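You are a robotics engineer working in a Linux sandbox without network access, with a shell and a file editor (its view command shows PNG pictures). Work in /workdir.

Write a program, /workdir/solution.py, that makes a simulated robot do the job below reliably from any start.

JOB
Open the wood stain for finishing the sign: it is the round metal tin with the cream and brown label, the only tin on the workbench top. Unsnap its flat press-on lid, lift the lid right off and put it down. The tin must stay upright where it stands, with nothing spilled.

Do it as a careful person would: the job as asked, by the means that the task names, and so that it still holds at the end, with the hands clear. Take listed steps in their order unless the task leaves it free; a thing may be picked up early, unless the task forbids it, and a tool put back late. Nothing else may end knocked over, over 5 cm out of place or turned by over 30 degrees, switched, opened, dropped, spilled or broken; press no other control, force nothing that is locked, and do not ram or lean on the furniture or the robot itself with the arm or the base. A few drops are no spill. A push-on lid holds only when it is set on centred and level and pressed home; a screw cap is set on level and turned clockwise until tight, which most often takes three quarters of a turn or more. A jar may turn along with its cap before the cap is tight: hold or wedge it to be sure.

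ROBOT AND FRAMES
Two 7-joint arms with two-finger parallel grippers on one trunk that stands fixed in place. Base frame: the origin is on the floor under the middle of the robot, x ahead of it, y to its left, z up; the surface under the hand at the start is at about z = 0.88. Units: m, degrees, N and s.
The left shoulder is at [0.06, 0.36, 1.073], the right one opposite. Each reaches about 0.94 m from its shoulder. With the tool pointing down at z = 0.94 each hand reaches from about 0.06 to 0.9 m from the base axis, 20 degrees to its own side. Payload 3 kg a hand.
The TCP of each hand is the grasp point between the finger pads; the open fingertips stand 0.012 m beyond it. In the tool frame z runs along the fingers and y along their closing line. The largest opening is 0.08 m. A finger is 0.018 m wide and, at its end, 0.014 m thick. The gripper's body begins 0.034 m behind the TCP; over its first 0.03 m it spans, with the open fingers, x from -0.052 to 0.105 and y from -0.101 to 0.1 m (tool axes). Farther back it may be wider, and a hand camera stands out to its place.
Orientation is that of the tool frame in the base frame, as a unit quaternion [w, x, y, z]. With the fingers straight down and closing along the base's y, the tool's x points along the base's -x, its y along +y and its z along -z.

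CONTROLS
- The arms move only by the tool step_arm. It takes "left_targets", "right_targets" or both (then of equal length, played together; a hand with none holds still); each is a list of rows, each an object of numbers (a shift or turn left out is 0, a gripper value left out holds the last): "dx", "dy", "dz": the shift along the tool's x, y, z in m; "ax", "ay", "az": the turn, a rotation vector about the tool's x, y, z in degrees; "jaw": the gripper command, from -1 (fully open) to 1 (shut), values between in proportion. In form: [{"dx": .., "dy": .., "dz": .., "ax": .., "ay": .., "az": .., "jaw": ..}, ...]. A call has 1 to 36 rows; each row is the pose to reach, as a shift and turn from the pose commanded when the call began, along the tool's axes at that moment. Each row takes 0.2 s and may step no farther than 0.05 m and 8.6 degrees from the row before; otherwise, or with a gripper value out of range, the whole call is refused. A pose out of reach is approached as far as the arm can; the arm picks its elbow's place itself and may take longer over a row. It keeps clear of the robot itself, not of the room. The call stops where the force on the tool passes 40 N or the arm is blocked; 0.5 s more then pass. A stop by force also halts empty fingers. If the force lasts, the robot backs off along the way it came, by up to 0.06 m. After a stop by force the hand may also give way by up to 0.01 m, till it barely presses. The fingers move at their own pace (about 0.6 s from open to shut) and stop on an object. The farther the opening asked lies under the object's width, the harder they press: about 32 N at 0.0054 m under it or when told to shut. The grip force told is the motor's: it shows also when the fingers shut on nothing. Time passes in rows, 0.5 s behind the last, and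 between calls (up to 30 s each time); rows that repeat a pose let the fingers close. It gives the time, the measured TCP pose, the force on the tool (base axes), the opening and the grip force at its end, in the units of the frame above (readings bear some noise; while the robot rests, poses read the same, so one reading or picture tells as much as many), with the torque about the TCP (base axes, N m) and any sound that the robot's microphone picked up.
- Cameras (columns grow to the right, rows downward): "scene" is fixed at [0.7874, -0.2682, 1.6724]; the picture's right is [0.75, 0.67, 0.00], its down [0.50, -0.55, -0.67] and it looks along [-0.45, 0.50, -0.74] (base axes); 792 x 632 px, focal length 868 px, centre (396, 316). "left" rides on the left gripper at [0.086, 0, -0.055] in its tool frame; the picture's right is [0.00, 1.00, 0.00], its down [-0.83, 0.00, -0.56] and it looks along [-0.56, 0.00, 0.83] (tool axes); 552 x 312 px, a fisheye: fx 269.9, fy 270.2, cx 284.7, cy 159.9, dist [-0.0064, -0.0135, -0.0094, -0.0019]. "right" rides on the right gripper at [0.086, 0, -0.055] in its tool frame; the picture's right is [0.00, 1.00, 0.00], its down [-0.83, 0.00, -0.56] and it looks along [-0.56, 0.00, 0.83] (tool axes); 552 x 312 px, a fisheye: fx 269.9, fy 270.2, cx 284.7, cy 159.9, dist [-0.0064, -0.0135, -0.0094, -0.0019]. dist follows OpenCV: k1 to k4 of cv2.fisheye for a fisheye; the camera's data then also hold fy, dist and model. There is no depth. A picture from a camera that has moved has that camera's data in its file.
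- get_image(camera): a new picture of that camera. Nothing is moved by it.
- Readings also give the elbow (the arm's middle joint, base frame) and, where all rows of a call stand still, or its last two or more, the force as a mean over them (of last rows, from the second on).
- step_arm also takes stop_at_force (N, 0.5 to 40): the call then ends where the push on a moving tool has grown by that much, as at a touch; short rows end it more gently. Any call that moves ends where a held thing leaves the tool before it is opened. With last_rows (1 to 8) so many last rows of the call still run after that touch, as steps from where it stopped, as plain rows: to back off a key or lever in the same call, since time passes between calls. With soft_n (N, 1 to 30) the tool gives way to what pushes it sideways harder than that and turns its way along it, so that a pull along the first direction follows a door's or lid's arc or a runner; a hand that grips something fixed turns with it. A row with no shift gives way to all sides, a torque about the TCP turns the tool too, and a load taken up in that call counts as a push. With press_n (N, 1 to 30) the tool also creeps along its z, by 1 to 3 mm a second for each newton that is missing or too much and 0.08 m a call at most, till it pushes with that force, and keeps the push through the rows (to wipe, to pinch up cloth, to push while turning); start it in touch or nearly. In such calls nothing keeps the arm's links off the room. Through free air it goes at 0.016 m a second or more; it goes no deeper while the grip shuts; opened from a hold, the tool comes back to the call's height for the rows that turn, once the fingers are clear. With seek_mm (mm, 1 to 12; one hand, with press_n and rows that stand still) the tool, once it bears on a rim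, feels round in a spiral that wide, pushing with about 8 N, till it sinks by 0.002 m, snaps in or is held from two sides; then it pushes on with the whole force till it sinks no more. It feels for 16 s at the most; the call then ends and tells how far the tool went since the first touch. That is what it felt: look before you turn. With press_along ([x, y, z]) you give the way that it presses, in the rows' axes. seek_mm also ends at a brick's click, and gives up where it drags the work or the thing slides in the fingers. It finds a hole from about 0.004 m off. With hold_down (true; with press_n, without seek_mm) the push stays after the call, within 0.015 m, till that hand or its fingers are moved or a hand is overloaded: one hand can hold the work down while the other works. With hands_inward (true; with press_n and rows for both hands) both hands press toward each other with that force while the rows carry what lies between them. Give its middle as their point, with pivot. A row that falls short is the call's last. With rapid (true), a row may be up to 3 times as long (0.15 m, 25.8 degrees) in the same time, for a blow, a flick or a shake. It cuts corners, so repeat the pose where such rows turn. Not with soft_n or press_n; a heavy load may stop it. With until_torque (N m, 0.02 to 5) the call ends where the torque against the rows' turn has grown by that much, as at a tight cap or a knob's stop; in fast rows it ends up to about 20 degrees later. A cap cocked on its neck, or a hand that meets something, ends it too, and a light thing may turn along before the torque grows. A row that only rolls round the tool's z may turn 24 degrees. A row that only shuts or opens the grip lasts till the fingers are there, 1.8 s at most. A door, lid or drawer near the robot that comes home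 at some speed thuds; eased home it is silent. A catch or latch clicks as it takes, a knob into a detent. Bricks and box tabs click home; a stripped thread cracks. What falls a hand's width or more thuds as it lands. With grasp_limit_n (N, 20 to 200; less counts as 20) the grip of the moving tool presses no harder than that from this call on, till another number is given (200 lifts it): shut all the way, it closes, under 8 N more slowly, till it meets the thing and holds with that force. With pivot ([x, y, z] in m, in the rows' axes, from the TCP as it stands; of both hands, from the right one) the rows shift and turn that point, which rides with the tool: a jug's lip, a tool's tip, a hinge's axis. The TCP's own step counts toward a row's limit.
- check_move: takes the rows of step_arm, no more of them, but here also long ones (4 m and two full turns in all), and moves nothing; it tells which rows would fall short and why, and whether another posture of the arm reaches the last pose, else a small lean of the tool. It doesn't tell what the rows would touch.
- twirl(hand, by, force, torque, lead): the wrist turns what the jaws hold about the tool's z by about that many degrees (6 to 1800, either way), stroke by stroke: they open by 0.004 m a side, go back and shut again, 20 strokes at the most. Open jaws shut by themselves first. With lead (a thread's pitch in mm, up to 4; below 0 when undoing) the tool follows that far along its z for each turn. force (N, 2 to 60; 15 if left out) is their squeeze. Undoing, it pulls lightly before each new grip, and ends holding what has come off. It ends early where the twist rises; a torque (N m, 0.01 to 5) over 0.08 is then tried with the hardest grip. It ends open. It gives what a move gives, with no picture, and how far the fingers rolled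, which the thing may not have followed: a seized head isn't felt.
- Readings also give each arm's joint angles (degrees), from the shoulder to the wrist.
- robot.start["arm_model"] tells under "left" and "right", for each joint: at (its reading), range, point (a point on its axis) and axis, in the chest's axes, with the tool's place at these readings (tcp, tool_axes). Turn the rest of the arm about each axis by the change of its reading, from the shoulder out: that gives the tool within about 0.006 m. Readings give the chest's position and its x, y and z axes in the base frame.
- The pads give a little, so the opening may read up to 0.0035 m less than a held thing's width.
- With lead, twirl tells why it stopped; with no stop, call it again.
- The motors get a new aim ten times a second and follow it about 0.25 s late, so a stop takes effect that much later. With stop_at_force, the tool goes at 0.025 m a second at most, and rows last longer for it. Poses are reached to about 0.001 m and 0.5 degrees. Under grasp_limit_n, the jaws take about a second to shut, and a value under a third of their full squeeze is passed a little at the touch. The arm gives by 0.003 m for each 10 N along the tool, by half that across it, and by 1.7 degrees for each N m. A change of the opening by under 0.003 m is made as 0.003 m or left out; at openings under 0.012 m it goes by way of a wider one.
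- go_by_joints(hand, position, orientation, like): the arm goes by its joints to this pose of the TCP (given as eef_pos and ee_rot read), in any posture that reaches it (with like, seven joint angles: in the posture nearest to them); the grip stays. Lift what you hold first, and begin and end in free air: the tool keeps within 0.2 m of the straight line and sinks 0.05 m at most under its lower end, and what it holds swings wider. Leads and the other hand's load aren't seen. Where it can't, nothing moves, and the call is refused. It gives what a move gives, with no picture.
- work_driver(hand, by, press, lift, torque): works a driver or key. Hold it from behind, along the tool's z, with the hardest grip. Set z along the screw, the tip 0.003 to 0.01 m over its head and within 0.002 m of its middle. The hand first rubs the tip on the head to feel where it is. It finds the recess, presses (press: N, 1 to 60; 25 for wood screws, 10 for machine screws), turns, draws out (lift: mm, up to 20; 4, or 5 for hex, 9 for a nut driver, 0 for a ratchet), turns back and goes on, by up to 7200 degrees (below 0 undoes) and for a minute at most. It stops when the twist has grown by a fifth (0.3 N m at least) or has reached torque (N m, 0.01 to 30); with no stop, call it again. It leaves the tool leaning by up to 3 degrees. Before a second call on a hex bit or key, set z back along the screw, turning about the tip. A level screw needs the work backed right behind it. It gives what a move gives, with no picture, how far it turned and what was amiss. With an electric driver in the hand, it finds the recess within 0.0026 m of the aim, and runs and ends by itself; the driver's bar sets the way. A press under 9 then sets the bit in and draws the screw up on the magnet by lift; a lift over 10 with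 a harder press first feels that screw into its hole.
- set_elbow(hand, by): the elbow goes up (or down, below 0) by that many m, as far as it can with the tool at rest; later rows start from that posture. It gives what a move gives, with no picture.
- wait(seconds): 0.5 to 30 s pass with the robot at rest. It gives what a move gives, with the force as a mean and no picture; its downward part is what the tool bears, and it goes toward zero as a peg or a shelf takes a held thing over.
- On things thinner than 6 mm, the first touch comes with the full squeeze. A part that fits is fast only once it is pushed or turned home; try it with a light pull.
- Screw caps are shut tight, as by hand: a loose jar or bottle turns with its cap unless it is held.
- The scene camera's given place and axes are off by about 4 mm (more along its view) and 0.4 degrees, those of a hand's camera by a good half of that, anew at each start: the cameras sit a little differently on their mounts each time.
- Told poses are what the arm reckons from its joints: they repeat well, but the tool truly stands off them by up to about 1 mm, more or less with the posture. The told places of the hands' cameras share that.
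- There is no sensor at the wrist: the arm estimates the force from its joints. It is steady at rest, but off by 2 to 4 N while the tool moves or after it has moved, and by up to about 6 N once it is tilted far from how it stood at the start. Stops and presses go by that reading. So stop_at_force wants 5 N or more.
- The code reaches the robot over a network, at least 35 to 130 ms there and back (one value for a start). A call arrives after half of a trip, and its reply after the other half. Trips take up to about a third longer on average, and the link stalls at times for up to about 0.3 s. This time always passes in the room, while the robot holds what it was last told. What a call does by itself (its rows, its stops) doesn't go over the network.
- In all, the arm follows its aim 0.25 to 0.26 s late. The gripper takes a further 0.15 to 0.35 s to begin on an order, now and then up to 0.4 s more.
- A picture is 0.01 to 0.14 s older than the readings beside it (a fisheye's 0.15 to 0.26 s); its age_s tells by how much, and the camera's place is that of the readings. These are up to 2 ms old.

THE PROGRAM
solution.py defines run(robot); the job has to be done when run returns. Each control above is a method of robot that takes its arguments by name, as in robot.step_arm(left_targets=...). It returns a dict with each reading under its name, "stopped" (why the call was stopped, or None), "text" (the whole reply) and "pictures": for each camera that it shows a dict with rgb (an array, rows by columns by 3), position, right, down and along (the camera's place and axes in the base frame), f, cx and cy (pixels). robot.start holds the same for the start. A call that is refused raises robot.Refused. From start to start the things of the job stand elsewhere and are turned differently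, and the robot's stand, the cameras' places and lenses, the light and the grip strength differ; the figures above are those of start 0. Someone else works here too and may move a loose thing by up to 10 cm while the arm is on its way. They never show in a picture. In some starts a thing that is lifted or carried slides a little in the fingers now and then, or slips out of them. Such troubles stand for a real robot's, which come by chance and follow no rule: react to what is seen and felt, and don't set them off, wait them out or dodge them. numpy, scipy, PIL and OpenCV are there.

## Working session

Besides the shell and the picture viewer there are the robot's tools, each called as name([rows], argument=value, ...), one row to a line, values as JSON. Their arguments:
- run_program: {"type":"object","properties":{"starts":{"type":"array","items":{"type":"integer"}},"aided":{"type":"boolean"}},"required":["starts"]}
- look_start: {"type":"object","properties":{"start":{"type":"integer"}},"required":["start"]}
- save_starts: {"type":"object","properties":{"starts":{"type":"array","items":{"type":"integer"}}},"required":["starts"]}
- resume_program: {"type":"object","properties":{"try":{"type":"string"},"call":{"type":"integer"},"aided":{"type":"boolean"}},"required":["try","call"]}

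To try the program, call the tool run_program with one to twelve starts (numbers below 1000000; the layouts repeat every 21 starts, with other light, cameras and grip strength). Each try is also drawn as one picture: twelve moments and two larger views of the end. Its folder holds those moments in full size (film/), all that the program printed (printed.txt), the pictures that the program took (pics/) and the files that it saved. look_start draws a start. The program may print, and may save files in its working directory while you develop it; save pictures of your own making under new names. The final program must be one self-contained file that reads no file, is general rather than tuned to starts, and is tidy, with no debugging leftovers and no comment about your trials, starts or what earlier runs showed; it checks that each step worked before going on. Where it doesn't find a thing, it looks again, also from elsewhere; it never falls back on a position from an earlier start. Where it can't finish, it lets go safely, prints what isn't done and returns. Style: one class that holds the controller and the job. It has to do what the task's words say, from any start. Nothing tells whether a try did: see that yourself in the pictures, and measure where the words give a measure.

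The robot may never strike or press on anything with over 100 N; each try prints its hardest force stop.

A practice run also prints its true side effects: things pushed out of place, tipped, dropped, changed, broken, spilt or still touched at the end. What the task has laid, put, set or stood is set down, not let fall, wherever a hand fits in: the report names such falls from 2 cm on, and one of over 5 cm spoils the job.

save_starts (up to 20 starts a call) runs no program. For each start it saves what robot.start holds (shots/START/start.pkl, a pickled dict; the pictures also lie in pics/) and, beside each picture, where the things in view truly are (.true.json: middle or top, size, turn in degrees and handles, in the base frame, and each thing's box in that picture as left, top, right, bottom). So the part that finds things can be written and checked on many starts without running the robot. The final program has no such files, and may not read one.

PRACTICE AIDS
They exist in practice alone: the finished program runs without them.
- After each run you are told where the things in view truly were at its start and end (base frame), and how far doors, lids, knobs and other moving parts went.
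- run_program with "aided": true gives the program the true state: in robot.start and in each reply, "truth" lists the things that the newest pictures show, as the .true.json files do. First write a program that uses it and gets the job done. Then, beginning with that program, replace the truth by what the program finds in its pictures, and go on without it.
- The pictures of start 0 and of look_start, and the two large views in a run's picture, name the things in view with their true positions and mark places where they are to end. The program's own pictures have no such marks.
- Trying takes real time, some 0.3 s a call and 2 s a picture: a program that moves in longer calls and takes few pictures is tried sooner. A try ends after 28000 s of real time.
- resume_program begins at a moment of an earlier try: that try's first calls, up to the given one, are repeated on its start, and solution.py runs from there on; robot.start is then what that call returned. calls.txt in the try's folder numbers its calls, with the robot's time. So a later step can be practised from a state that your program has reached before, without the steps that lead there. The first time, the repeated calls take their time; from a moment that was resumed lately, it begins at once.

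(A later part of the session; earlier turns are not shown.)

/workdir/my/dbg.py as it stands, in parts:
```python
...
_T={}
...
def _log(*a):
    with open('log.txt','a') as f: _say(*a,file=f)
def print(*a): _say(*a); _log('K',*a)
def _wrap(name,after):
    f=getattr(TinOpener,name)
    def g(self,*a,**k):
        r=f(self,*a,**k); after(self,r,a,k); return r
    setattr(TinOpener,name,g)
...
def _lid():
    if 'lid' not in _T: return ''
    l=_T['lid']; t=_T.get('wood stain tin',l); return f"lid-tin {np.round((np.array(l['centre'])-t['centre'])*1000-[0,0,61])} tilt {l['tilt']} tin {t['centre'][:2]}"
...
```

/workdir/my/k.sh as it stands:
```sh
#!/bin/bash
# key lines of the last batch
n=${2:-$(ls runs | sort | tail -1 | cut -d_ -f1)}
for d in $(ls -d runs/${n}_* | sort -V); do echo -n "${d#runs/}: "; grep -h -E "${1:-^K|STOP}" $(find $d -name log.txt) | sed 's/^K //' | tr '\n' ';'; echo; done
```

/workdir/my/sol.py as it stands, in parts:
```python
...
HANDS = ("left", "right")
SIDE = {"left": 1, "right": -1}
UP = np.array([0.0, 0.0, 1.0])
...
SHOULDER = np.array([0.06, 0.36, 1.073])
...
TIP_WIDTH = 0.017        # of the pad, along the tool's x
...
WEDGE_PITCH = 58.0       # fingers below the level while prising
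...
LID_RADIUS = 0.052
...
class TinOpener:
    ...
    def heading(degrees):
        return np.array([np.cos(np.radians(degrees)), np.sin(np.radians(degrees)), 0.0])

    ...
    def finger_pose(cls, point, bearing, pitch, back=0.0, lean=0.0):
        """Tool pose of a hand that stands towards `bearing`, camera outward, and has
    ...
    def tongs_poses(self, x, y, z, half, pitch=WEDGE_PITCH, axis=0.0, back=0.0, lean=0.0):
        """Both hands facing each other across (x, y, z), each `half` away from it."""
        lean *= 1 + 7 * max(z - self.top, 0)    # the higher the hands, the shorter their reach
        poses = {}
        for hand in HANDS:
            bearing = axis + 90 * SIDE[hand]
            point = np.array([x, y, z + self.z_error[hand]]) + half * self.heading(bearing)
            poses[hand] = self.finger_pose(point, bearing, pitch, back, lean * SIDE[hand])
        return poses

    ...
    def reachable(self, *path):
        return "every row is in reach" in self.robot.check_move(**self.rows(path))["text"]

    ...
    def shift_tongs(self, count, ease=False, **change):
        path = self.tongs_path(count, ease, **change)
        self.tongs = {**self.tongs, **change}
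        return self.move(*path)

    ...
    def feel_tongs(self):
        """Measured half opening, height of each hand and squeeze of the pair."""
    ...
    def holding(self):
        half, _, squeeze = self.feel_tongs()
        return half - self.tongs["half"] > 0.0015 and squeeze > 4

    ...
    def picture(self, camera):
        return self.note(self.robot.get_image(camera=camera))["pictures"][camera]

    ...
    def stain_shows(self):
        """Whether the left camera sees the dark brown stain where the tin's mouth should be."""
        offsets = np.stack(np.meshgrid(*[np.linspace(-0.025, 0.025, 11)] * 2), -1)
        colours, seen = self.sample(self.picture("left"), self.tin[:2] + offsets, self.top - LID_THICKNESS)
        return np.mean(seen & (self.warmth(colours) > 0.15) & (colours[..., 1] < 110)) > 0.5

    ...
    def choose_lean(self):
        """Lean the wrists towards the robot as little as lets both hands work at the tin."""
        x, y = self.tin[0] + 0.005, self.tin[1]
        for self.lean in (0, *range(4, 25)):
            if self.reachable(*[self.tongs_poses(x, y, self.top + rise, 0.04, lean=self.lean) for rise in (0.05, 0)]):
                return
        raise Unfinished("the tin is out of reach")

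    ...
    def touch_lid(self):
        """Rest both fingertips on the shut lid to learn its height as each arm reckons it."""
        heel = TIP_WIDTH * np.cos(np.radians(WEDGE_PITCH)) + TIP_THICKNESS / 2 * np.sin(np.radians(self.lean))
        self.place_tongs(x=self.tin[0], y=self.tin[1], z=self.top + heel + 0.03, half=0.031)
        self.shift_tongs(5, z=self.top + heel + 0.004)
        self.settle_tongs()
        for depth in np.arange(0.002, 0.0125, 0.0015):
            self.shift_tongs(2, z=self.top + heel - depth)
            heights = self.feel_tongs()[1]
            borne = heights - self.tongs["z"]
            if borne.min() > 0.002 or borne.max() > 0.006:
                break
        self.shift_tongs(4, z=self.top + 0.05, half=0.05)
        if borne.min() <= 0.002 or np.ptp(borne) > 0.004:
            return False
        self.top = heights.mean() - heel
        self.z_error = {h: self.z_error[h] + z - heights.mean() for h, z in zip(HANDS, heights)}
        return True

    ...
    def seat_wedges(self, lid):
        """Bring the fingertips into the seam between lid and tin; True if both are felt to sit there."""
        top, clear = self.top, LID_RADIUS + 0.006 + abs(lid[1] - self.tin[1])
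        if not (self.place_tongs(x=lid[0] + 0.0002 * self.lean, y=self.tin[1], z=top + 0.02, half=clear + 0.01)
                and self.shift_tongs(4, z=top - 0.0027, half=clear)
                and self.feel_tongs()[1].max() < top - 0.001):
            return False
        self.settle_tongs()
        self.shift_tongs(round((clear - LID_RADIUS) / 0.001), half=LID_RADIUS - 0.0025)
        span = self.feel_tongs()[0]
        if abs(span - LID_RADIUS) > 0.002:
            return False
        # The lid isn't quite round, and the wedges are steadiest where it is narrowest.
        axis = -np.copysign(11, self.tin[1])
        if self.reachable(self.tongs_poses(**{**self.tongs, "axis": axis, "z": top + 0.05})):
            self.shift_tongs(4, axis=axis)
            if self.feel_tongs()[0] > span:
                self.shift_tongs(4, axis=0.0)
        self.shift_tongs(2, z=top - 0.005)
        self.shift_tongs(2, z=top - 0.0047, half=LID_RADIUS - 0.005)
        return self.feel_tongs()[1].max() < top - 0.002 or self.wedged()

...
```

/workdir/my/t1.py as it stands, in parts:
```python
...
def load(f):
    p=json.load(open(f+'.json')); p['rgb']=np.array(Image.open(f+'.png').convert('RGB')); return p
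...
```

View /workdir/runs/036_start17/film.png

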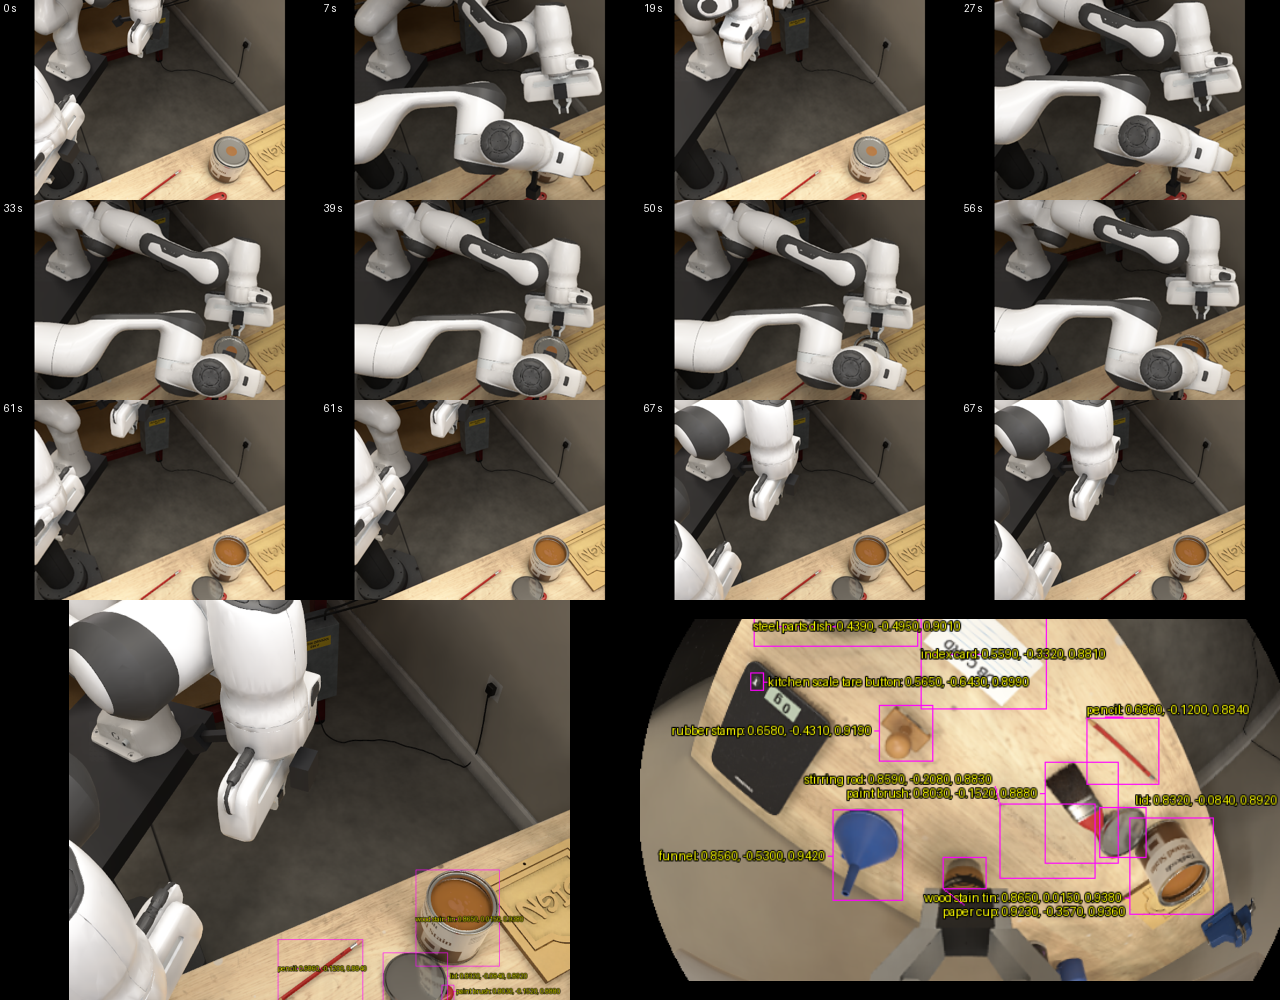

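```bash
cd /workdir && cp my/sol.py my/sol_v4.py && cat > my/g1.py <<'EOF'

# ---- experiment
def _pose(s):
    s.picture('left')
    if 'lid' not in _T: return ''
    l=_T['lid']; t=_T.get('wood stain tin',l)
    d=(np.array(l['centre'])-[s.tongs['x'],s.tongs['y'],1.0])*1000
    return f"L{d[0]:.0f},{d[1]:.0f},{d[2]:.0f} t{l['tilt']} r{l.get('turn')}"
def _st2(s,r,a,k):
    if s.unsnapped or s.tongs['half']<0.037:
        h,z,H=s.feel_tongs(); _log('G h%.0f z%.0f l%.0f|%.1f %.0f/%.0f H%.0f'%(s.tongs['half']*1000,(s.tongs['z']-s.top)*1000,s.tongs['lean'],h*1000,*(z-s.top)*1000,H),_pose(s))
_wrap('shift_tongs',_st2)
def lift_lid(self):
    x,lean=self.tongs['x'],self.tongs['lean']
    self.shift_tongs(4, ease=True, z=self.top + 0.004,x=x-0.001*lean,lean=0.8*lean)
    self.shift_tongs(4, ease=True, z=self.top + 0.007,x=x-0.0025*lean,lean=0.4*lean)
    self.shift_tongs(4, ease=True, z=self.top + 0.010,x=x-0.0042*lean,lean=0)
    self.shift_tongs(8, ease=True, z=self.top + 0.05,x=x-0.0055*lean)
    _log('K lift',self.holding(),self.stain_shows(),_lid())
    raise SystemExit
TinOpener.lift_lid=lift_lid
TinOpener.survey_bench=lambda s:None
def run(robot):
    try: TinOpener(robot).run()
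    except SystemExit: pass
EOF
cat my/sol.py my/dbg.py my/g1.py > solution.py; python -c "
import json;d=json.load(open('shots/17/'+[f for f in __import__('os').listdir('shots/17') if f.endswith('true.json')][0])) if [f for f in __import__('os').listdir('shots/17') if f.endswith('true.json')] else None
print(d and [t for t in (d['things'] if isinstance(d,dict) else d) if t['name'] in('lid','wood stain tin')])"; ls shots/17 shots/17/pics
```

```text
None
shots/17:
pics
start.pkl

shots/17/pics:
000_left.json
000_left.png
000_left.true.json
000_right.json
000_right.png
000_right.true.json
000_scene.json
000_scene.png
000_scene.true.json
```

run_program(starts=[17,59,80,122], aided=true)

```text
start 17: the program ran to its end; ended at 43 s after 58 calls; force stops 0; side effects: stain tin/cap is still touched; picture: runs/037_start17/film.png
truly, at the start (base frame, m): wood stain tin middle [0.866, 0.011, 0.938], turned -45.0 degrees; index card middle [0.559, -0.332, 0.881], turned -131.0 degrees; rubber stamp middle [0.658, -0.431, 0.919], turned -135.0 degrees; pencil middle [0.686, -0.12, 0.884], turned -123.0 degrees; steel parts dish middle [0.439, -0.495, 0.901], turned -45.0 degrees; paint brush middle [0.803, -0.152, 0.888], turned -140.0 degrees; lid middle [0.866, 0.011, 0.999], turned -45.0 degrees; right workbench drawer middle [0.663, -0.28, 0.759], slid to 0.0 (shut 0.0, open 0.385)
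truly, at the end (base frame, m): wood stain tin middle [0.863, 0.011, 0.938], turned -44.0 degrees; lid middle [0.819, 0.014, 1.065], turned -40.0 degrees; paint brush middle [0.803, -0.152, 0.888], turned -140.0 degrees; pencil middle [0.686, -0.12, 0.884], turned -123.0 degrees; stirring rod middle [0.859, -0.208, 0.883], turned -130.0 degrees; double-sided sign middle [1.032, 0.13, 0.886], turned -133.0 degrees; paper cup middle [0.923, -0.357, 0.936], turned -45.0 degrees; index card middle [0.559, -0.332, 0.881], turned -131.0 degrees; glue bottle middle [1.202, -0.183, 0.967], turned -135.0 degrees; rubber stamp middle [0.658, -0.431, 0.919], turned -135.0 degrees
truly, parts that move: right workbench drawer slides from 0 (shut) to 385 (open) mm: 0 at the start, 0 to 0 on the way, 0 at the end

start 59: the program ran to its end; ended at 57 s after 68 calls; force stops 0; side effects: stain tin/cap is still touched; picture: runs/037_start59/film.png
truly, at the start (base frame, m): wood stain tin middle [0.866, 0.011, 0.938], turned -45.0 degrees; index card middle [0.559, -0.332, 0.881], turned -131.0 degrees; rubber stamp middle [0.658, -0.431, 0.919], turned -135.0 degrees; pencil middle [0.686, -0.12, 0.884], turned -123.0 degrees; paint brush middle [0.803, -0.152, 0.888], turned -140.0 degrees; steel parts dish middle [0.438, -0.495, 0.901], turned -45.0 degrees; stirring rod middle [0.859, -0.209, 0.883], turned -130.0 degrees; lid middle [0.866, 0.011, 0.999], turned -45.0 degrees
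truly, at the end (base frame, m): wood stain tin middle [0.866, 0.009, 0.938], turned -44.0 degrees; lid middle [0.811, 0.007, 1.065], turned -44.0 degrees; paint brush middle [0.803, -0.152, 0.888], turned -140.0 degrees; pencil middle [0.686, -0.12, 0.884], turned -123.0 degrees; stirring rod middle [0.859, -0.209, 0.883], turned -130.0 degrees; double-sided sign middle [1.032, 0.13, 0.886], turned -133.0 degrees; paper cup middle [0.923, -0.357, 0.936], turned -45.0 degrees; index card middle [0.559, -0.332, 0.881], turned -131.0 degrees; glue bottle middle [1.202, -0.184, 0.967], turned -135.0 degrees; rubber stamp middle [0.658, -0.431, 0.919], turned -135.0 degrees
truly, parts that move: right workbench drawer slides from 0 (shut) to 385 (open) mm: 0 at the start, 0 to 0 on the way, 0 at the end

start 80: the program ran to its end; ended at 43 s after 62 calls; force stops 0; side effects: stain tin/cap is still touched; picture: runs/037_start80/film.png
truly, at the start (base frame, m): wood stain tin middle [0.866, 0.011, 0.938], turned -45.0 degrees; index card middle [0.559, -0.332, 0.881], turned -131.0 degrees; pencil middle [0.686, -0.12, 0.884], turned -123.0 degrees; lid middle [0.866, 0.011, 0.999], turned -45.0 degrees; rubber stamp middle [0.658, -0.431, 0.919], turned -135.0 degrees; paint brush middle [0.803, -0.152, 0.888], turned -140.0 degrees
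truly, at the end (base frame, m): wood stain tin middle [0.865, 0.012, 0.938], turned -45.0 degrees; lid middle [0.81, 0.01, 1.064], turned -47.0 degrees; paint brush middle [0.803, -0.152, 0.888], turned -140.0 degrees; pencil middle [0.686, -0.12, 0.884], turned -123.0 degrees; stirring rod middle [0.859, -0.208, 0.883], turned -130.0 degrees; double-sided sign middle [1.032, 0.13, 0.886], turned -133.0 degrees; paper cup middle [0.923, -0.357, 0.936], turned -45.0 degrees; index card middle [0.559, -0.332, 0.881], turned -131.0 degrees; glue bottle middle [1.202, -0.183, 0.967], turned -135.0 degrees; rubber stamp middle [0.658, -0.431, 0.919], turned -135.0 degrees

start 122: the program ran to its end; ended at 43 s after 61 calls; force stops 0; side effects: none; picture: runs/037_start122/film.png
truly, at the start (base frame, m): wood stain tin middle [0.866, 0.011, 0.938], turned -45.0 degrees; index card middle [0.559, -0.332, 0.881], turned -131.0 degrees; pencil middle [0.686, -0.12, 0.884], turned -123.0 degrees; rubber stamp middle [0.658, -0.431, 0.919], turned -135.0 degrees; paint brush middle [0.803, -0.152, 0.888], turned -140.0 degrees; stirring rod middle [0.859, -0.208, 0.883], turned -130.0 degrees; lid middle [0.866, 0.011, 0.999], turned -45.0 degrees; right workbench drawer middle [0.663, -0.28, 0.759], slid to 0.0 (shut 0.0, open 0.385); paper cup middle [0.923, -0.357, 0.936], turned -45.0 degrees; steel parts dish middle [0.439, -0.495, 0.901], turned -45.0 degrees; funnel middle [0.856, -0.53, 0.942], turned -45.0 degrees
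truly, at the end (base frame, m): wood stain tin middle [0.856, 0.012, 0.938], turned -45.0 degrees; lid middle [0.856, 0.026, 0.999], turned -37.0 degrees; paint brush middle [0.803, -0.152, 0.888], turned -140.0 degrees; pencil middle [0.686, -0.12, 0.884], turned -123.0 degrees; stirring rod middle [0.859, -0.208, 0.883], turned -130.0 degrees; double-sided sign middle [1.032, 0.13, 0.886], turned -133.0 degrees; paper cup middle [0.923, -0.357, 0.936], turned -45.0 degrees; index card middle [0.559, -0.332, 0.881], turned -131.0 degrees; glue bottle middle [1.202, -0.183, 0.967], turned -135.0 degrees; rubber stamp middle [0.658, -0.431, 0.919], turned -135.0 degrees
truly, parts that move: right workbench drawer slides from 0 (shut) to 385 (open) mm: 0 at the start, 0 to 0 on the way, 0 at the end
```

```bash
cd /workdir && my/k.sh '^G|^K|STOP|reach'
```

```text
037_start17: cal [ 0.1 -0.8] lean 10;G h31 z14 l10|31.0 14/14 H0 L-0,1,-1 t0 rNone;G h31 z14 l10|31.1 14/14 H0 L-0,1,-1 t0 rNone;G h31 z8 l10|31.3 11/10 H-0 L-0,1,-1 t0 rNone;G h31 z6 l10|31.3 11/9 H-1 L-0,1,-1 t0 rNone;touch True 1001.1;loc [-0.1  0.3] ;seat True 0.0;G h36 z-7 l10|46.6 -0/0 H17 L5,3,12 t4 rNone;G h34 z-7 l10|45.9 -0/1 H19 L4,4,14 t4 rNone;G h38 z-2 l10|44.4 1/2 H11 L3,3,16 t4 rNone;drive True P h44.4;G h38 z4 l8|44.1 5/4 H10 L3,3,19 t7 rNone;G h38 z7 l4|44.0 8/7 H10 L5,4,22 t12 rNone;G h38 z10 l0|44.0 12/10 H11 L6,4,26 t16 rNone;G h38 z50 l0|44.0 51/50 H11 L6,3,65 t16 rNone;lift True True lid-tin [-44.   3.  66.] tilt 16 tin [0.863, 0.011];
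037_start59: cal [ 1.  -1.1] lean 10;G h31 z14 l10|31.0 14/15 H-1 L-1,1,-1 t0 rNone;G h31 z14 l10|31.3 13/13 H-1 L-1,1,-1 t0 rNone;G h31 z8 l10|31.4 11/11 H-1 L-1,1,-1 t0 rNone;touch True 1002.1;loc [ 0.7 -1.5] ;seat True 0.0;G h36 z-7 l10|48.7 -1/-1 H20 L-2,1,7 t1 rNone;G h34 z-7 l10|48.7 -1/-1 H23 L-2,1,6 t1 rNone;G h32 z-7 l10|48.7 -1/-1 H27 L-2,1,6 t1 rNone;G h30 z-7 l10|48.6 -1/-1 H29 L-2,1,7 t2 rNone;G h30 z-7 l14|48.4 -0/-0 H28 L-1,1,8 t8 rNone;G h30 z-7 l14|48.0 0/0 H27 L-2,1,8 t10 rNone;G h30 z-7 l14|47.7 0/1 H28 L-2,1,9 t11 rNone;G h30 z-7 l10|47.2 -0/-0 H26 L-3,-0,10 t7 rNone;G h38 z-2 l10|46.9 0/1 H13 L-5,-0,11 t7 rNone;drive True P h46.9;G h38 z4 l8|46.6 4/6 H14 L-4,-0,16 t5 rNone;G h38 z7 l4|45.4 7/9 H13 L-4,-1,21 t5 rNone;G h38 z10 l0|44.9 10/12 H11 L-3,-1,25 t6 rNone;G h38 z50 l0|44.8 50/52 H11 L-3,-2,65 t6 rNone;lift True True lid-tin [-55.  -2.  66.] tilt 6 tin [0.866, 0.009];
037_start80: cal [0.2 0.7] lean 10;G h31 z14 l10|31.1 13/15 H1 L-0,-1,-1 t0 rNone;G h31 z14 l10|30.8 14/13 H1 L-0,-1,-1 t0 rNone;G h31 z8 l10|30.7 11/11 H-0 L-0,-1,-1 t0 rNone;touch True 1001.9;loc [0.  2.2] ;seat True 0.0;G h38 z-7 l10|48.4 -1/-1 H17 L-3,-1,9 t2 rNone;G h36 z-7 l10|47.7 -0/-1 H20 L-3,-1,10 t2 rNone;G h34 z-7 l10|47.5 -1/-1 H22 L-3,-1,10 t2 rNone;G h32 z-7 l10|47.3 -0/-1 H26 L-3,-1,10 t2 rNone;   txt right hand out of reach, approached as far as the arm can: row 1 (row 1: the arm is stretched; short by 0.004 m and 0.0 degrees);G h30 z-7 l10|47.2 -0/-1 H27 L-2,-1,11 t2 rNone;G h38 z-2 l10|47.2 0/-0 H18 L-4,-1,11 t2 rNone;drive True P h47.2;G h38 z4 l8|46.9 5/3 H17 L-4,-2,16 t1 rNone;G h38 z7 l4|46.6 8/7 H16 L-3,-2,20 t5 rNone;G h38 z10 l0|45.9 11/9 H15 L-2,-2,24 t9 rNone;G h38 z50 l0|45.5 51/49 H15 L-3,-3,64 t8 rNone;lift True True lid-tin [-55.  -2.  65.] tilt 8 tin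 [0.865, 0.012];
037_start122: cal [ 0.3 -0.1] lean 10;G h31 z14 l10|30.9 14/14 H0 L-0,0,-1 t0 rNone;G h31 z14 l10|31.1 14/14 H0 L-0,0,-1 t0 rNone;G h31 z8 l10|31.3 11/11 H-0 L-0,0,-1 t0 rNone;touch True 1002.1;loc [0.1 0.5] ;seat True 0.0;G h38 z-7 l10|49.3 -2/-1 H19 L-1,14,4 t22 rNone;G h36 z-7 l10|48.2 -1/-1 H21 L-2,12,4 t22 rNone;G h34 z-7 l10|46.7 -0/0 H21 L-2,12,4 t23 rNone;G h32 z-7 l10|45.6 0/1 H22 L-2,12,5 t25 rNone;G h38 z-2 l10|44.3 1/1 H10 L-2,12,5 t27 rNone;drive True P h44.3;G h38 z4 l8|38.9 5/5 H2 L-0,11,6 t34 rNone;G h38 z7 l4|38.2 7/6 H0 L13,11,6 t36 rNone;G h38 z10 l0|37.7 9/10 H0 L30,10,7 t38 rNone;G h38 z50 l0|37.9 50/50 H0 L43,13,4 t22 rNone;lift False True lid-tin [ 0. 14.  0.] tilt 1 tin [0.856, 0.012];
```

```bash
cd /workdir && python - <<'EOF'
s=open('my/sol.py').read()
s=s.replace("""        lean *= 1 + 7 * max(z - self.top, 0)    # the higher the hands, the shorter their reach
""","""        pitch -= lean                           # a leaning wedge must be flatter to get under the lid
        lean *= 1 + 7 * max(z - self.top, 0)    # the higher the hands, the shorter their reach
""")
s=s.replace("heel = TIP_WIDTH * np.cos(np.radians(WEDGE_PITCH)) +","heel = TIP_WIDTH * np.cos(np.radians(WEDGE_PITCH - self.lean)) +")
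s=s.replace("x=lid[0] + 0.0002 * self.lean","x=lid[0] + 0.0004 * self.lean")
s=s.replace("""        x, y = self.tin[0] + 0.005, self.tin[1]
        for self.lean in (0, *range(4, 25)):
            if self.reachable(*[self.tongs_poses(x, y, self.top + rise, 0.04, lean=self.lean) for rise in (0.05, 0)]):
""","""        for self.lean in (0, *range(4, 25)):
            x, y = self.tin[0] + 0.004 + 0.0004 * self.lean, self.tin[1]
            if self.reachable(*[self.tongs_poses(x, y, self.top + rise, 0.03, lean=self.lean) for rise in (0.05, 0)]):
""")
open('my/sol.py','w').write(s)
g=open('my/g1.py').read()
g=g.replace("if s.unsnapped or s.tongs['half']<0.037:","if s.unsnapped or s.tongs['half']==LID_RADIUS-0.005:").replace(" r{l.get('turn')}","")
open('my/g1.py','w').write(g)
EOF
cat my/sol.py my/dbg.py my/g1.py > solution.py
```

```text
(no output)
```

run_program(starts=[17,59,80,122], aided=true)

```text
start 17: the program ran to its end; ended at 48 s after 62 calls; force stops 1, the hardest at 40 N; side effects: stain tin/cap is still touched; picture: runs/038_start17/film.png
truly, at the start (base frame, m): wood stain tin middle [0.866, 0.011, 0.938], turned -45.0 degrees; index card middle [0.559, -0.332, 0.881], turned -131.0 degrees; rubber stamp middle [0.658, -0.431, 0.919], turned -135.0 degrees; pencil middle [0.686, -0.12, 0.884], turned -123.0 degrees; steel parts dish middle [0.439, -0.495, 0.901], turned -45.0 degrees; paint brush middle [0.803, -0.152, 0.888], turned -140.0 degrees; lid middle [0.866, 0.011, 0.999], turned -45.0 degrees; right workbench drawer middle [0.663, -0.28, 0.759], slid to 0.0 (shut 0.0, open 0.385)
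truly, at the end (base frame, m): wood stain tin middle [0.848, 0.01, 0.938], turned -39.0 degrees; lid middle [0.804, 0.014, 1.065], turned -51.0 degrees; paint brush middle [0.803, -0.152, 0.888], turned -140.0 degrees; pencil middle [0.686, -0.12, 0.884], turned -123.0 degrees; stirring rod middle [0.859, -0.208, 0.883], turned -130.0 degrees; double-sided sign middle [1.032, 0.13, 0.886], turned -133.0 degrees; paper cup middle [0.923, -0.357, 0.936], turned -45.0 degrees; index card middle [0.559, -0.332, 0.881], turned -131.0 degrees; glue bottle middle [1.202, -0.183, 0.967], turned -135.0 degrees; rubber stamp middle [0.658, -0.431, 0.919], turned -135.0 degrees
truly, parts that move: right workbench drawer slides from 0 (shut) to 385 (open) mm: 0 at the start, 0 to 0 on the way, 0 at the end

start 59: the program ran to its end; ended at 52 s after 59 calls; force stops 0; side effects: none; picture: runs/038_start59/film.png
truly, at the start (base frame, m): wood stain tin middle [0.866, 0.011, 0.938], turned -45.0 degrees; index card middle [0.559, -0.332, 0.881], turned -131.0 degrees; rubber stamp middle [0.658, -0.431, 0.919], turned -135.0 degrees; pencil middle [0.686, -0.12, 0.884], turned -123.0 degrees; paint brush middle [0.803, -0.152, 0.888], turned -140.0 degrees; steel parts dish middle [0.438, -0.495, 0.901], turned -45.0 degrees; stirring rod middle [0.859, -0.209, 0.883], turned -130.0 degrees; lid middle [0.866, 0.011, 0.999], turned -45.0 degrees
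truly, at the end (base frame, m): wood stain tin middle [0.856, 0.009, 0.938], turned -45.0 degrees; lid middle [0.853, 0.018, 0.999], turned -41.0 degrees; paint brush middle [0.803, -0.152, 0.888], turned -140.0 degrees; pencil middle [0.686, -0.12, 0.884], turned -123.0 degrees; stirring rod middle [0.859, -0.209, 0.883], turned -130.0 degrees; double-sided sign middle [1.032, 0.13, 0.886], turned -133.0 degrees; paper cup middle [0.923, -0.357, 0.936], turned -45.0 degrees; index card middle [0.559, -0.332, 0.881], turned -131.0 degrees; glue bottle middle [1.202, -0.184, 0.967], turned -135.0 degrees; rubber stamp middle [0.658, -0.431, 0.919], turned -135.0 degrees
truly, parts that move: right workbench drawer slides from 0 (shut) to 385 (open) mm: 0 at the start, 0 to 0 on the way, 0 at the end

start 80: the program ran to its end; ended at 45 s after 63 calls; force stops 0; side effects: stain tin/cap is still touched; picture: runs/038_start80/film.png
truly, at the start (base frame, m): wood stain tin middle [0.866, 0.011, 0.938], turned -45.0 degrees; index card middle [0.559, -0.332, 0.881], turned -131.0 degrees; pencil middle [0.686, -0.12, 0.884], turned -123.0 degrees; lid middle [0.866, 0.011, 0.999], turned -45.0 degrees; rubber stamp middle [0.658, -0.431, 0.919], turned -135.0 degrees; paint brush middle [0.803, -0.152, 0.888], turned -140.0 degrees
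truly, at the end (base frame, m): wood stain tin middle [0.845, 0.013, 0.938], turned -50.0 degrees; lid middle [0.798, 0.021, 1.07], turned -52.0 degrees; paint brush middle [0.803, -0.152, 0.888], turned -140.0 degrees; pencil middle [0.686, -0.12, 0.884], turned -123.0 degrees; stirring rod middle [0.859, -0.208, 0.883], turned -130.0 degrees; double-sided sign middle [1.032, 0.13, 0.886], turned -133.0 degrees; paper cup middle [0.923, -0.357, 0.936], turned -45.0 degrees; index card middle [0.559, -0.332, 0.881], turned -131.0 degrees; rubber stamp middle [0.658, -0.431, 0.919], turned -135.0 degrees; glue bottle middle [1.202, -0.183, 0.967], turned -135.0 degrees

start 122: the program ran to its end; ended at 49 s after 61 calls; force stops 0; side effects: none; picture: runs/038_start122/film.png
truly, at the start (base frame, m): wood stain tin middle [0.866, 0.011, 0.938], turned -45.0 degrees; index card middle [0.559, -0.332, 0.881], turned -131.0 degrees; pencil middle [0.686, -0.12, 0.884], turned -123.0 degrees; rubber stamp middle [0.658, -0.431, 0.919], turned -135.0 degrees; paint brush middle [0.803, -0.152, 0.888], turned -140.0 degrees; stirring rod middle [0.859, -0.208, 0.883], turned -130.0 degrees; lid middle [0.866, 0.011, 0.999], turned -45.0 degrees; right workbench drawer middle [0.663, -0.28, 0.759], slid to 0.0 (shut 0.0, open 0.385); paper cup middle [0.923, -0.357, 0.936], turned -45.0 degrees; steel parts dish middle [0.439, -0.495, 0.901], turned -45.0 degrees; funnel middle [0.856, -0.53, 0.942], turned -45.0 degrees
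truly, at the end (base frame, m): wood stain tin middle [0.854, 0.011, 0.938], turned -47.0 degrees; lid middle [0.847, 0.003, 0.999], turned -29.0 degrees; paint brush middle [0.803, -0.152, 0.888], turned -140.0 degrees; pencil middle [0.686, -0.12, 0.884], turned -123.0 degrees; stirring rod middle [0.859, -0.208, 0.883], turned -130.0 degrees; double-sided sign middle [1.032, 0.13, 0.886], turned -133.0 degrees; paper cup middle [0.923, -0.357, 0.936], turned -45.0 degrees; index card middle [0.559, -0.332, 0.881], turned -131.0 degrees; glue bottle middle [1.202, -0.183, 0.967], turned -135.0 degrees; rubber stamp middle [0.658, -0.431, 0.919], turned -135.0 degrees
truly, parts that move: right workbench drawer slides from 0 (shut) to 385 (open) mm: 0 at the start, 0 to 0 on the way, 0 at the end
```

```bash
cd /workdir && my/k.sh '^G|^K|STOP|reach'
```

```text
038_start17: cal [0.8 0.7] lean 9;touch True 1000.9;loc [0.6 0.9] ;G h47 z-5 l9|52.2 -3/-3 H8 L-3,0,-1 t0;seat True 0.0;G h36 z-7 l9|49.7 -2/-2 H20 L-2,0,4 t1;G h34 z-7 l9|48.9 -0/-2 H23 L-2,1,6 t2;G h32 z-7 l9|48.3 1/-2 H25 L-2,1,7 t3;G h30 z-7 l9|47.3 2/-1 H26 L-1,2,9 t4;G h28 z-7 l9|46.6 2/-1 H30 L-1,3,10 t5;G h28 z-7 l13|46.1 3/2 H26 L-1,4,11 t6;G h38 z-2 l13|46.5 4/3 H10 L-1,4,12 t4;drive True P h46.5;STOP stopped in row 5 (left hand): the force on the tool passed its limit at 40 N (th;G h38 z4 l10|44.3 5/6 H1 L3,5,17 t4;G h38 z7 l5|42.7 7/7 H9 L2,2,22 t7;G h38 z10 l0|43.9 9/10 H11 L3,2,25 t12;G h38 z50 l0|43.9 50/49 H11 L4,2,65 t12;lift True True lid-tin [-44.   4.  66.] tilt 12 tin [0.848, 0.01];
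038_start59: cal [ 1.  -1.2] lean 10;touch True 1002.0;loc [ 0.9 -1.5] ;G h47 z-5 l10|52.5 -3/-4 H9 L-4,-0,-1 t0;seat True 0.0;G h32 z-7 l14|49.4 1/-2 H26 L-8,4,4 t16;G h32 z-7 l10|47.9 1/-1 H24 L-7,5,5 t19;G h38 z-2 l10|47.2 2/0 H14 L-9,5,5 t21;drive True P h47.2;G h38 z4 l8|41.3 6/6 H5 L-3,7,5 t24;G h38 z7 l4|38.1 7/6 H-1 L9,4,6 t27;G h38 z10 l0|38.0 11/10 H-1 L26,4,6 t28;G h38 z50 l0|38.5 50/50 H-1 L37,9,-1 t0;lift False False lid-tin [-3.  9.  0.] tilt 0 tin [0.856, 0.009];
038_start80: cal [0. 1.] lean 9;touch True 1001.6;loc [-0.3  1.8] ;G h47 z-5 l9|52.3 -4/-3 H11 L-3,-1,-1 t0;seat True 0.0;G h40 z-7 l9|51.1 -3/-2 H19 L-3,-1,2 t1;G h38 z-7 l9|50.4 -2/-2 H22 L-2,0,4 t2;G h36 z-7 l9|49.4 -1/-2 H23 L-2,0,6 t3;G h34 z-7 l9|48.9 -0/-1 H27 L-2,1,7 t3;G h32 z-7 l9|48.1 -0/-0 H28 L-1,1,8 t2;G h30 z-7 l9|47.3 0/0 H30 L-1,1,10 t2;G h30 z-7 l13|47.2 1/2 H28 L-1,1,11 t5;G h30 z-7 l13|46.3 2/2 H25 L1,2,13 t8;G h38 z-2 l13|46.0 3/3 H13 L-1,2,13 t7;drive True P h46.0;G h38 z4 l10|43.0 5/6 H10 L-8,8,19 t11;G h38 z7 l5|39.1 8/7 H5 L-3,9,26 t14;G h38 z10 l0|39.6 11/10 H5 L-2,8,30 t16;G h38 z50 l0|39.7 51/49 H6 L-1,8,70 t16;lift True True lid-tin [-47.   8.  71.] tilt 16 tin [0.845, 0.013];
038_start122: cal [ 0.6 -0.1] lean 10;touch True 1001.9;loc [ 0.3 -0.1] ;G h47 z-5 l10|52.7 -3/-4 H10 L-3,0,-1 t0;seat True 0.0;G h34 z-7 l14|50.3 -2/-1 H25 L-10,-3,4 t6;G h34 z-7 l14|49.3 -0/1 H21 L-9,-4,5 t8;G h34 z-7 l14|48.1 0/2 H21 L-7,-6,5 t19;G h34 z-7 l10|47.2 1/2 H20 L-7,-7,5 t21;G h38 z-2 l10|46.8 1/2 H14 L-8,-7,5 t22;drive True P h46.8;G h38 z4 l8|41.7 6/6 H6 L-5,-5,7 t30;G h38 z7 l4|37.8 8/7 H0 L7,-4,7 t33;G h38 z10 l0|38.3 10/10 H0 L24,-4,7 t32;G h38 z50 l0|38.1 50/50 H0 L32,-8,-1 t0;lift False False lid-tin [-7. -8.  0.] tilt 0 tin [0.854, 0.011];
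```

```bash
cd /workdir && cp my/sol_v4.py my/sol.py && cat my/reach.py | head -30; cat > my/t3.py <<'EOF'
import sys; sys.path.insert(0,'my')
import numpy as np
from sol_v4 import *
def wd(hand,pos,R,L=0.2104):
    sh=SHOULDER*[1,SIDE[hand],1]; z=R[:,2]; p=pos-L*z; d=p-sh
    a=d@z; r=np.linalg.norm(d-a*z); return np.hypot(a,r-0.088)
tin=np.array([0.866,0.011,1.001])
for pitch in (58,50):
  for axis in (0,-11.25,11.25):
    for half,dz in ((0.052,-0.004),(0.032,-0.004),(0.07,0.03)):
      out=[]
      for h in HANDS:
        b=axis+90*SIDE[h]
        pos,R=TinOpener.finger_pose(tin+dz*UP+half*TinOpener.heading(b),b,pitch)
        out.append([round(1000*wd(h,pos-a*TinOpener.heading(axis),R)) for a in (0,0.044)])
      print(pitch,axis,half,out)
EOF
python my/t3.py
```

```text
import sys; sys.path.insert(0,'my')
from lib import *
def wd(p,R,sg):
    zt=R[:,2]; v=np.array([0.06,0.36*sg,1.073])-(p-0.2104*zt); ax=v@zt
    return np.hypot(ax,np.linalg.norm(v-ax*zt)-0.088)
def lean(c,h,P,phi,off,dist=0.042,z=0.997,toe=0):
    sg=1 if h=='left' else -1
    pt=np.array([c[0],c[1]+sg*dist,z]); p,R=fpose(pt,sg*(90+toe),P)
    ex=R[:,1]*np.sign(R[0,1]); p=p-ex*off
    Q=Rot.from_rotvec(R[:,0]*np.radians(phi)).as_matrix()
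    if (Q@R)[0,2]<R[0,2]: Q=Q.T
    return pt+Q@(p-pt),Q@R
if __name__=='__main__':
  c=(0.866,0.011)
  print('single finger ok',[round(wd(*lean(c,h,56,0,0.0455,0.04),s),4) for h,s in(('left',1),('right',-1))])
  print('toe 16',[round(wd(*pairpose(h,0.866,0.011,0.997,0.045,58,toe=16),s),4) for h,s in(('left',1),('right',-1))])
  for P in (58,52,46,40):
    print(P,[round(wd(*lean(c,'right',P,phi,0),-1),3) for phi in (0,4,6,8,10,12,14,16,20)])
58 0 0.052 [[743, 701], [748, 706]]
58 0 0.032 [[748, 705], [753, 711]]
58 0 0.07 [[745, 702], [749, 707]]
58 -11.25 0.052 [[778, 734], [716, 677]]
58 -11.25 0.032 [[778, 735], [725, 687]]
58 -11.25 0.07 [[783, 740], [714, 674]]
58 11.25 0.052 [[711, 671], [783, 739]]
58 11.25 0.032 [[719, 680], [783, 740]]
58 11.25 0.07 [[709, 669], [787, 744]]
50 0 0.052 [[736, 693], [741, 698]]
50 0 0.032 [[740, 697], [745, 702]]
50 0 0.07 [[738, 695], [741, 699]]
50 -11.25 0.052 [[776, 732], [705, 665]]
50 -11.25 0.032 [[775, 732], [713, 674]]
50 -11.25 0.07 [[781, 738], [701, 662]]
50 11.25 0.052 [[700, 660], [780, 736]]
50 11.25 0.032 [[708, 668], [780, 736]]
50 11.25 0.07 [[697, 657], [784, 741]]
```

```bash
cd /workdir && grep -l -E "0\.04[3-9]|jaw=-1|off" my/e1[5-9].py my/e2*.py; for i in 19 20 21 22; do echo "--- e$i"; head -c 900 my/e$i.py; done; for r in 02{3,4,5,6,7,8,9} 03{0,1,2,3}; do echo -n "$r: "; ls -d runs/${r}_* | sed 's/.*start//' | tr '\n' ' '; echo; done
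```

```text
my/e17.py
my/e18.py
my/e19.py
my/e20.py
my/e21.py
my/e22.py
my/e23.py
my/e24.py
--- e19
def run(robot):
    d=Dev(robot)
    c=np.array(d.truth['lid']['centre'])
    p=Pair(d,x=0.75,y=c[1],z=1.12,dist=0.1,P=58)
    p.goto(jaw=1)
    for P in (52,58):
      for toe in (0,4,6,8,10,12,14):
        st=dict(p.st,x=c[0],z=0.997,dist=0.045,P=P,toe=toe)
        o=robot.check_move(**{h+'_targets':d.rows(h,[pairpose(h,**st)]) for h in ('left','right')})
        print(P,toe,o['text'][:330].replace('\n',' / '))
    print({k:v for k,v in o.items() if k!='text'})
    print(robot.start['arm_model']['left'])
--- e20
def run(robot):
    d=Dev(robot)
    c=np.array(d.truth['lid']['centre'])
    P=55; TOE=12; DX=-0.052*np.sin(np.radians(TOE)); K=-0.052*(1-np.cos(np.radians(TOE)))
    p=Pair(d,x=c[0]-0.05,y=c[1],z=1.12,dist=0.13,P=P); p.st['toe']=TOE
    p.goto(jaw=1); p.goto(dist=0.07,z=1.02,x=c[0]+DX); d.pic('left')
    c=np.array(d.truth['lid']['centre'])
    p.go(x=c[0]+DX,y=c[1],dist=0.057+K,z=0.9983,n=3,hold=2); wshow(d,c,'free')
    p.go(dist=0.0495+K,n=6); p.go(z=0.996,n=2); p.go(dist=0.047+K,z=0.9963,n=2); wshow(d,c,'seat')
    for r in np.arange(0.046,0.0345,-0.002):
        o=p.go(dist=r+K,z=0.997)
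        if o['stopped'] or 'pop' in o['text']: break
    wshow(d,c,f'{r:.3f}')
    if 'pop' not in o['text']: print('NOPOP'); return
    p.say('pop')
    p.go(dist=0.036+K,z=0.999,n=2); p.say('sq'); p.go(z=1.05,n=10); p.say('up')
    S=0.0158; a=np.radians(P)
    p.st.update(s=S,dist=p.st['dist']+S--- e21
def run(robot):
    d=Dev(robot)
    c=np.array(d.truth['lid']['centre'])
    P=58; TOE=13; PHI=np.radians(TOE+5); GAP=2*0.052*np.sin(PHI); r0=0.052*np.cos(PHI)
    DX=-r0*np.sin(np.radians(TOE)); K=r0*np.cos(np.radians(TOE))-0.052
    p=Pair(d,x=c[0]-0.05,y=c[1],z=1.12,dist=0.13,P=P); p.st['toe']=TOE
    p.goto(jaw=1-GAP/0.04); p.goto(dist=0.07,z=1.02,x=c[0]+DX); d.pic('left')
    c=np.array(d.truth['lid']['centre'])
    p.go(x=c[0]+DX,y=c[1],dist=0.057+K,z=0.9983,n=3,hold=2); wshow(d,c,'free')
    p.go(dist=0.0495+K,n=6); p.go(z=0.996,n=2); p.go(dist=0.047+K,z=0.9963,n=2); wshow(d,c,'seat')
    for r in np.arange(0.046,0.0345,-0.002):
        o=p.go(dist=r+K,z=0.997)
        if o['stopped'] or 'pop' in o['text']: break
    wshow(d,c,f'{r:.3f}')
    if 'pop' not in o['text']: print('NOPOP'); return
    p.say('pop')
    p.go(dist=0.043+K,z=1.002,n=2); p.say('sq'); p.go(z=1.03,n=10); p.sa--- e22
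def run(robot):
    d=Dev(robot)
    c=np.array(d.truth['lid']['centre'])
    P=58; TOE=13; PHI=np.radians(TOE+14); GAP=2*0.052*np.sin(PHI); r0=0.052*np.cos(PHI)
    DX=-r0*np.sin(np.radians(TOE)); K=r0*np.cos(np.radians(TOE))-0.052
    p=Pair(d,x=c[0]-0.05,y=c[1],z=1.12,dist=0.13,P=P); p.st['toe']=TOE
    p.goto(jaw=1-GAP/0.04); p.goto(dist=0.07,z=1.02,x=c[0]+DX); d.pic('left')
    c=np.array(d.truth['lid']['centre'])
    p.go(x=c[0]+DX,y=c[1],dist=0.057+K,z=0.9983,n=3,hold=2)
    p.go(dist=0.0495+K,n=6); p.go(z=0.996,n=2); p.go(dist=0.047+K,z=0.9963,n=2)
    for r in np.arange(0.046,0.0345,-0.002):
        o=p.go(dist=r+K,z=0.997)
        if o['stopped'] or 'pop' in o['text']: break
    wshow(d,c,f'{r:.3f}')
    if 'pop' not in o['text']: print('NOPOP'); return
    p.say('pop')
    S=0.012; a=np.radians(P); dist=0.052+K-S*np.cos(a)
    p.go(dist=dist,z=1.002,n=2); p.say('sq'); p.go(z=1023: 0 17 4 
024: 17 38 4 
025: 17 38 4 
026: 0 17 4 
027: 6 8 
028: 42 43 44 45 46 47 49 51 52 53 
029: 17 38 
030: 101 122 17 38 59 80 
031: 17 38 59 
032: 0 10 2 4 51 9 
033: 0 101 122 38 59 9 
```

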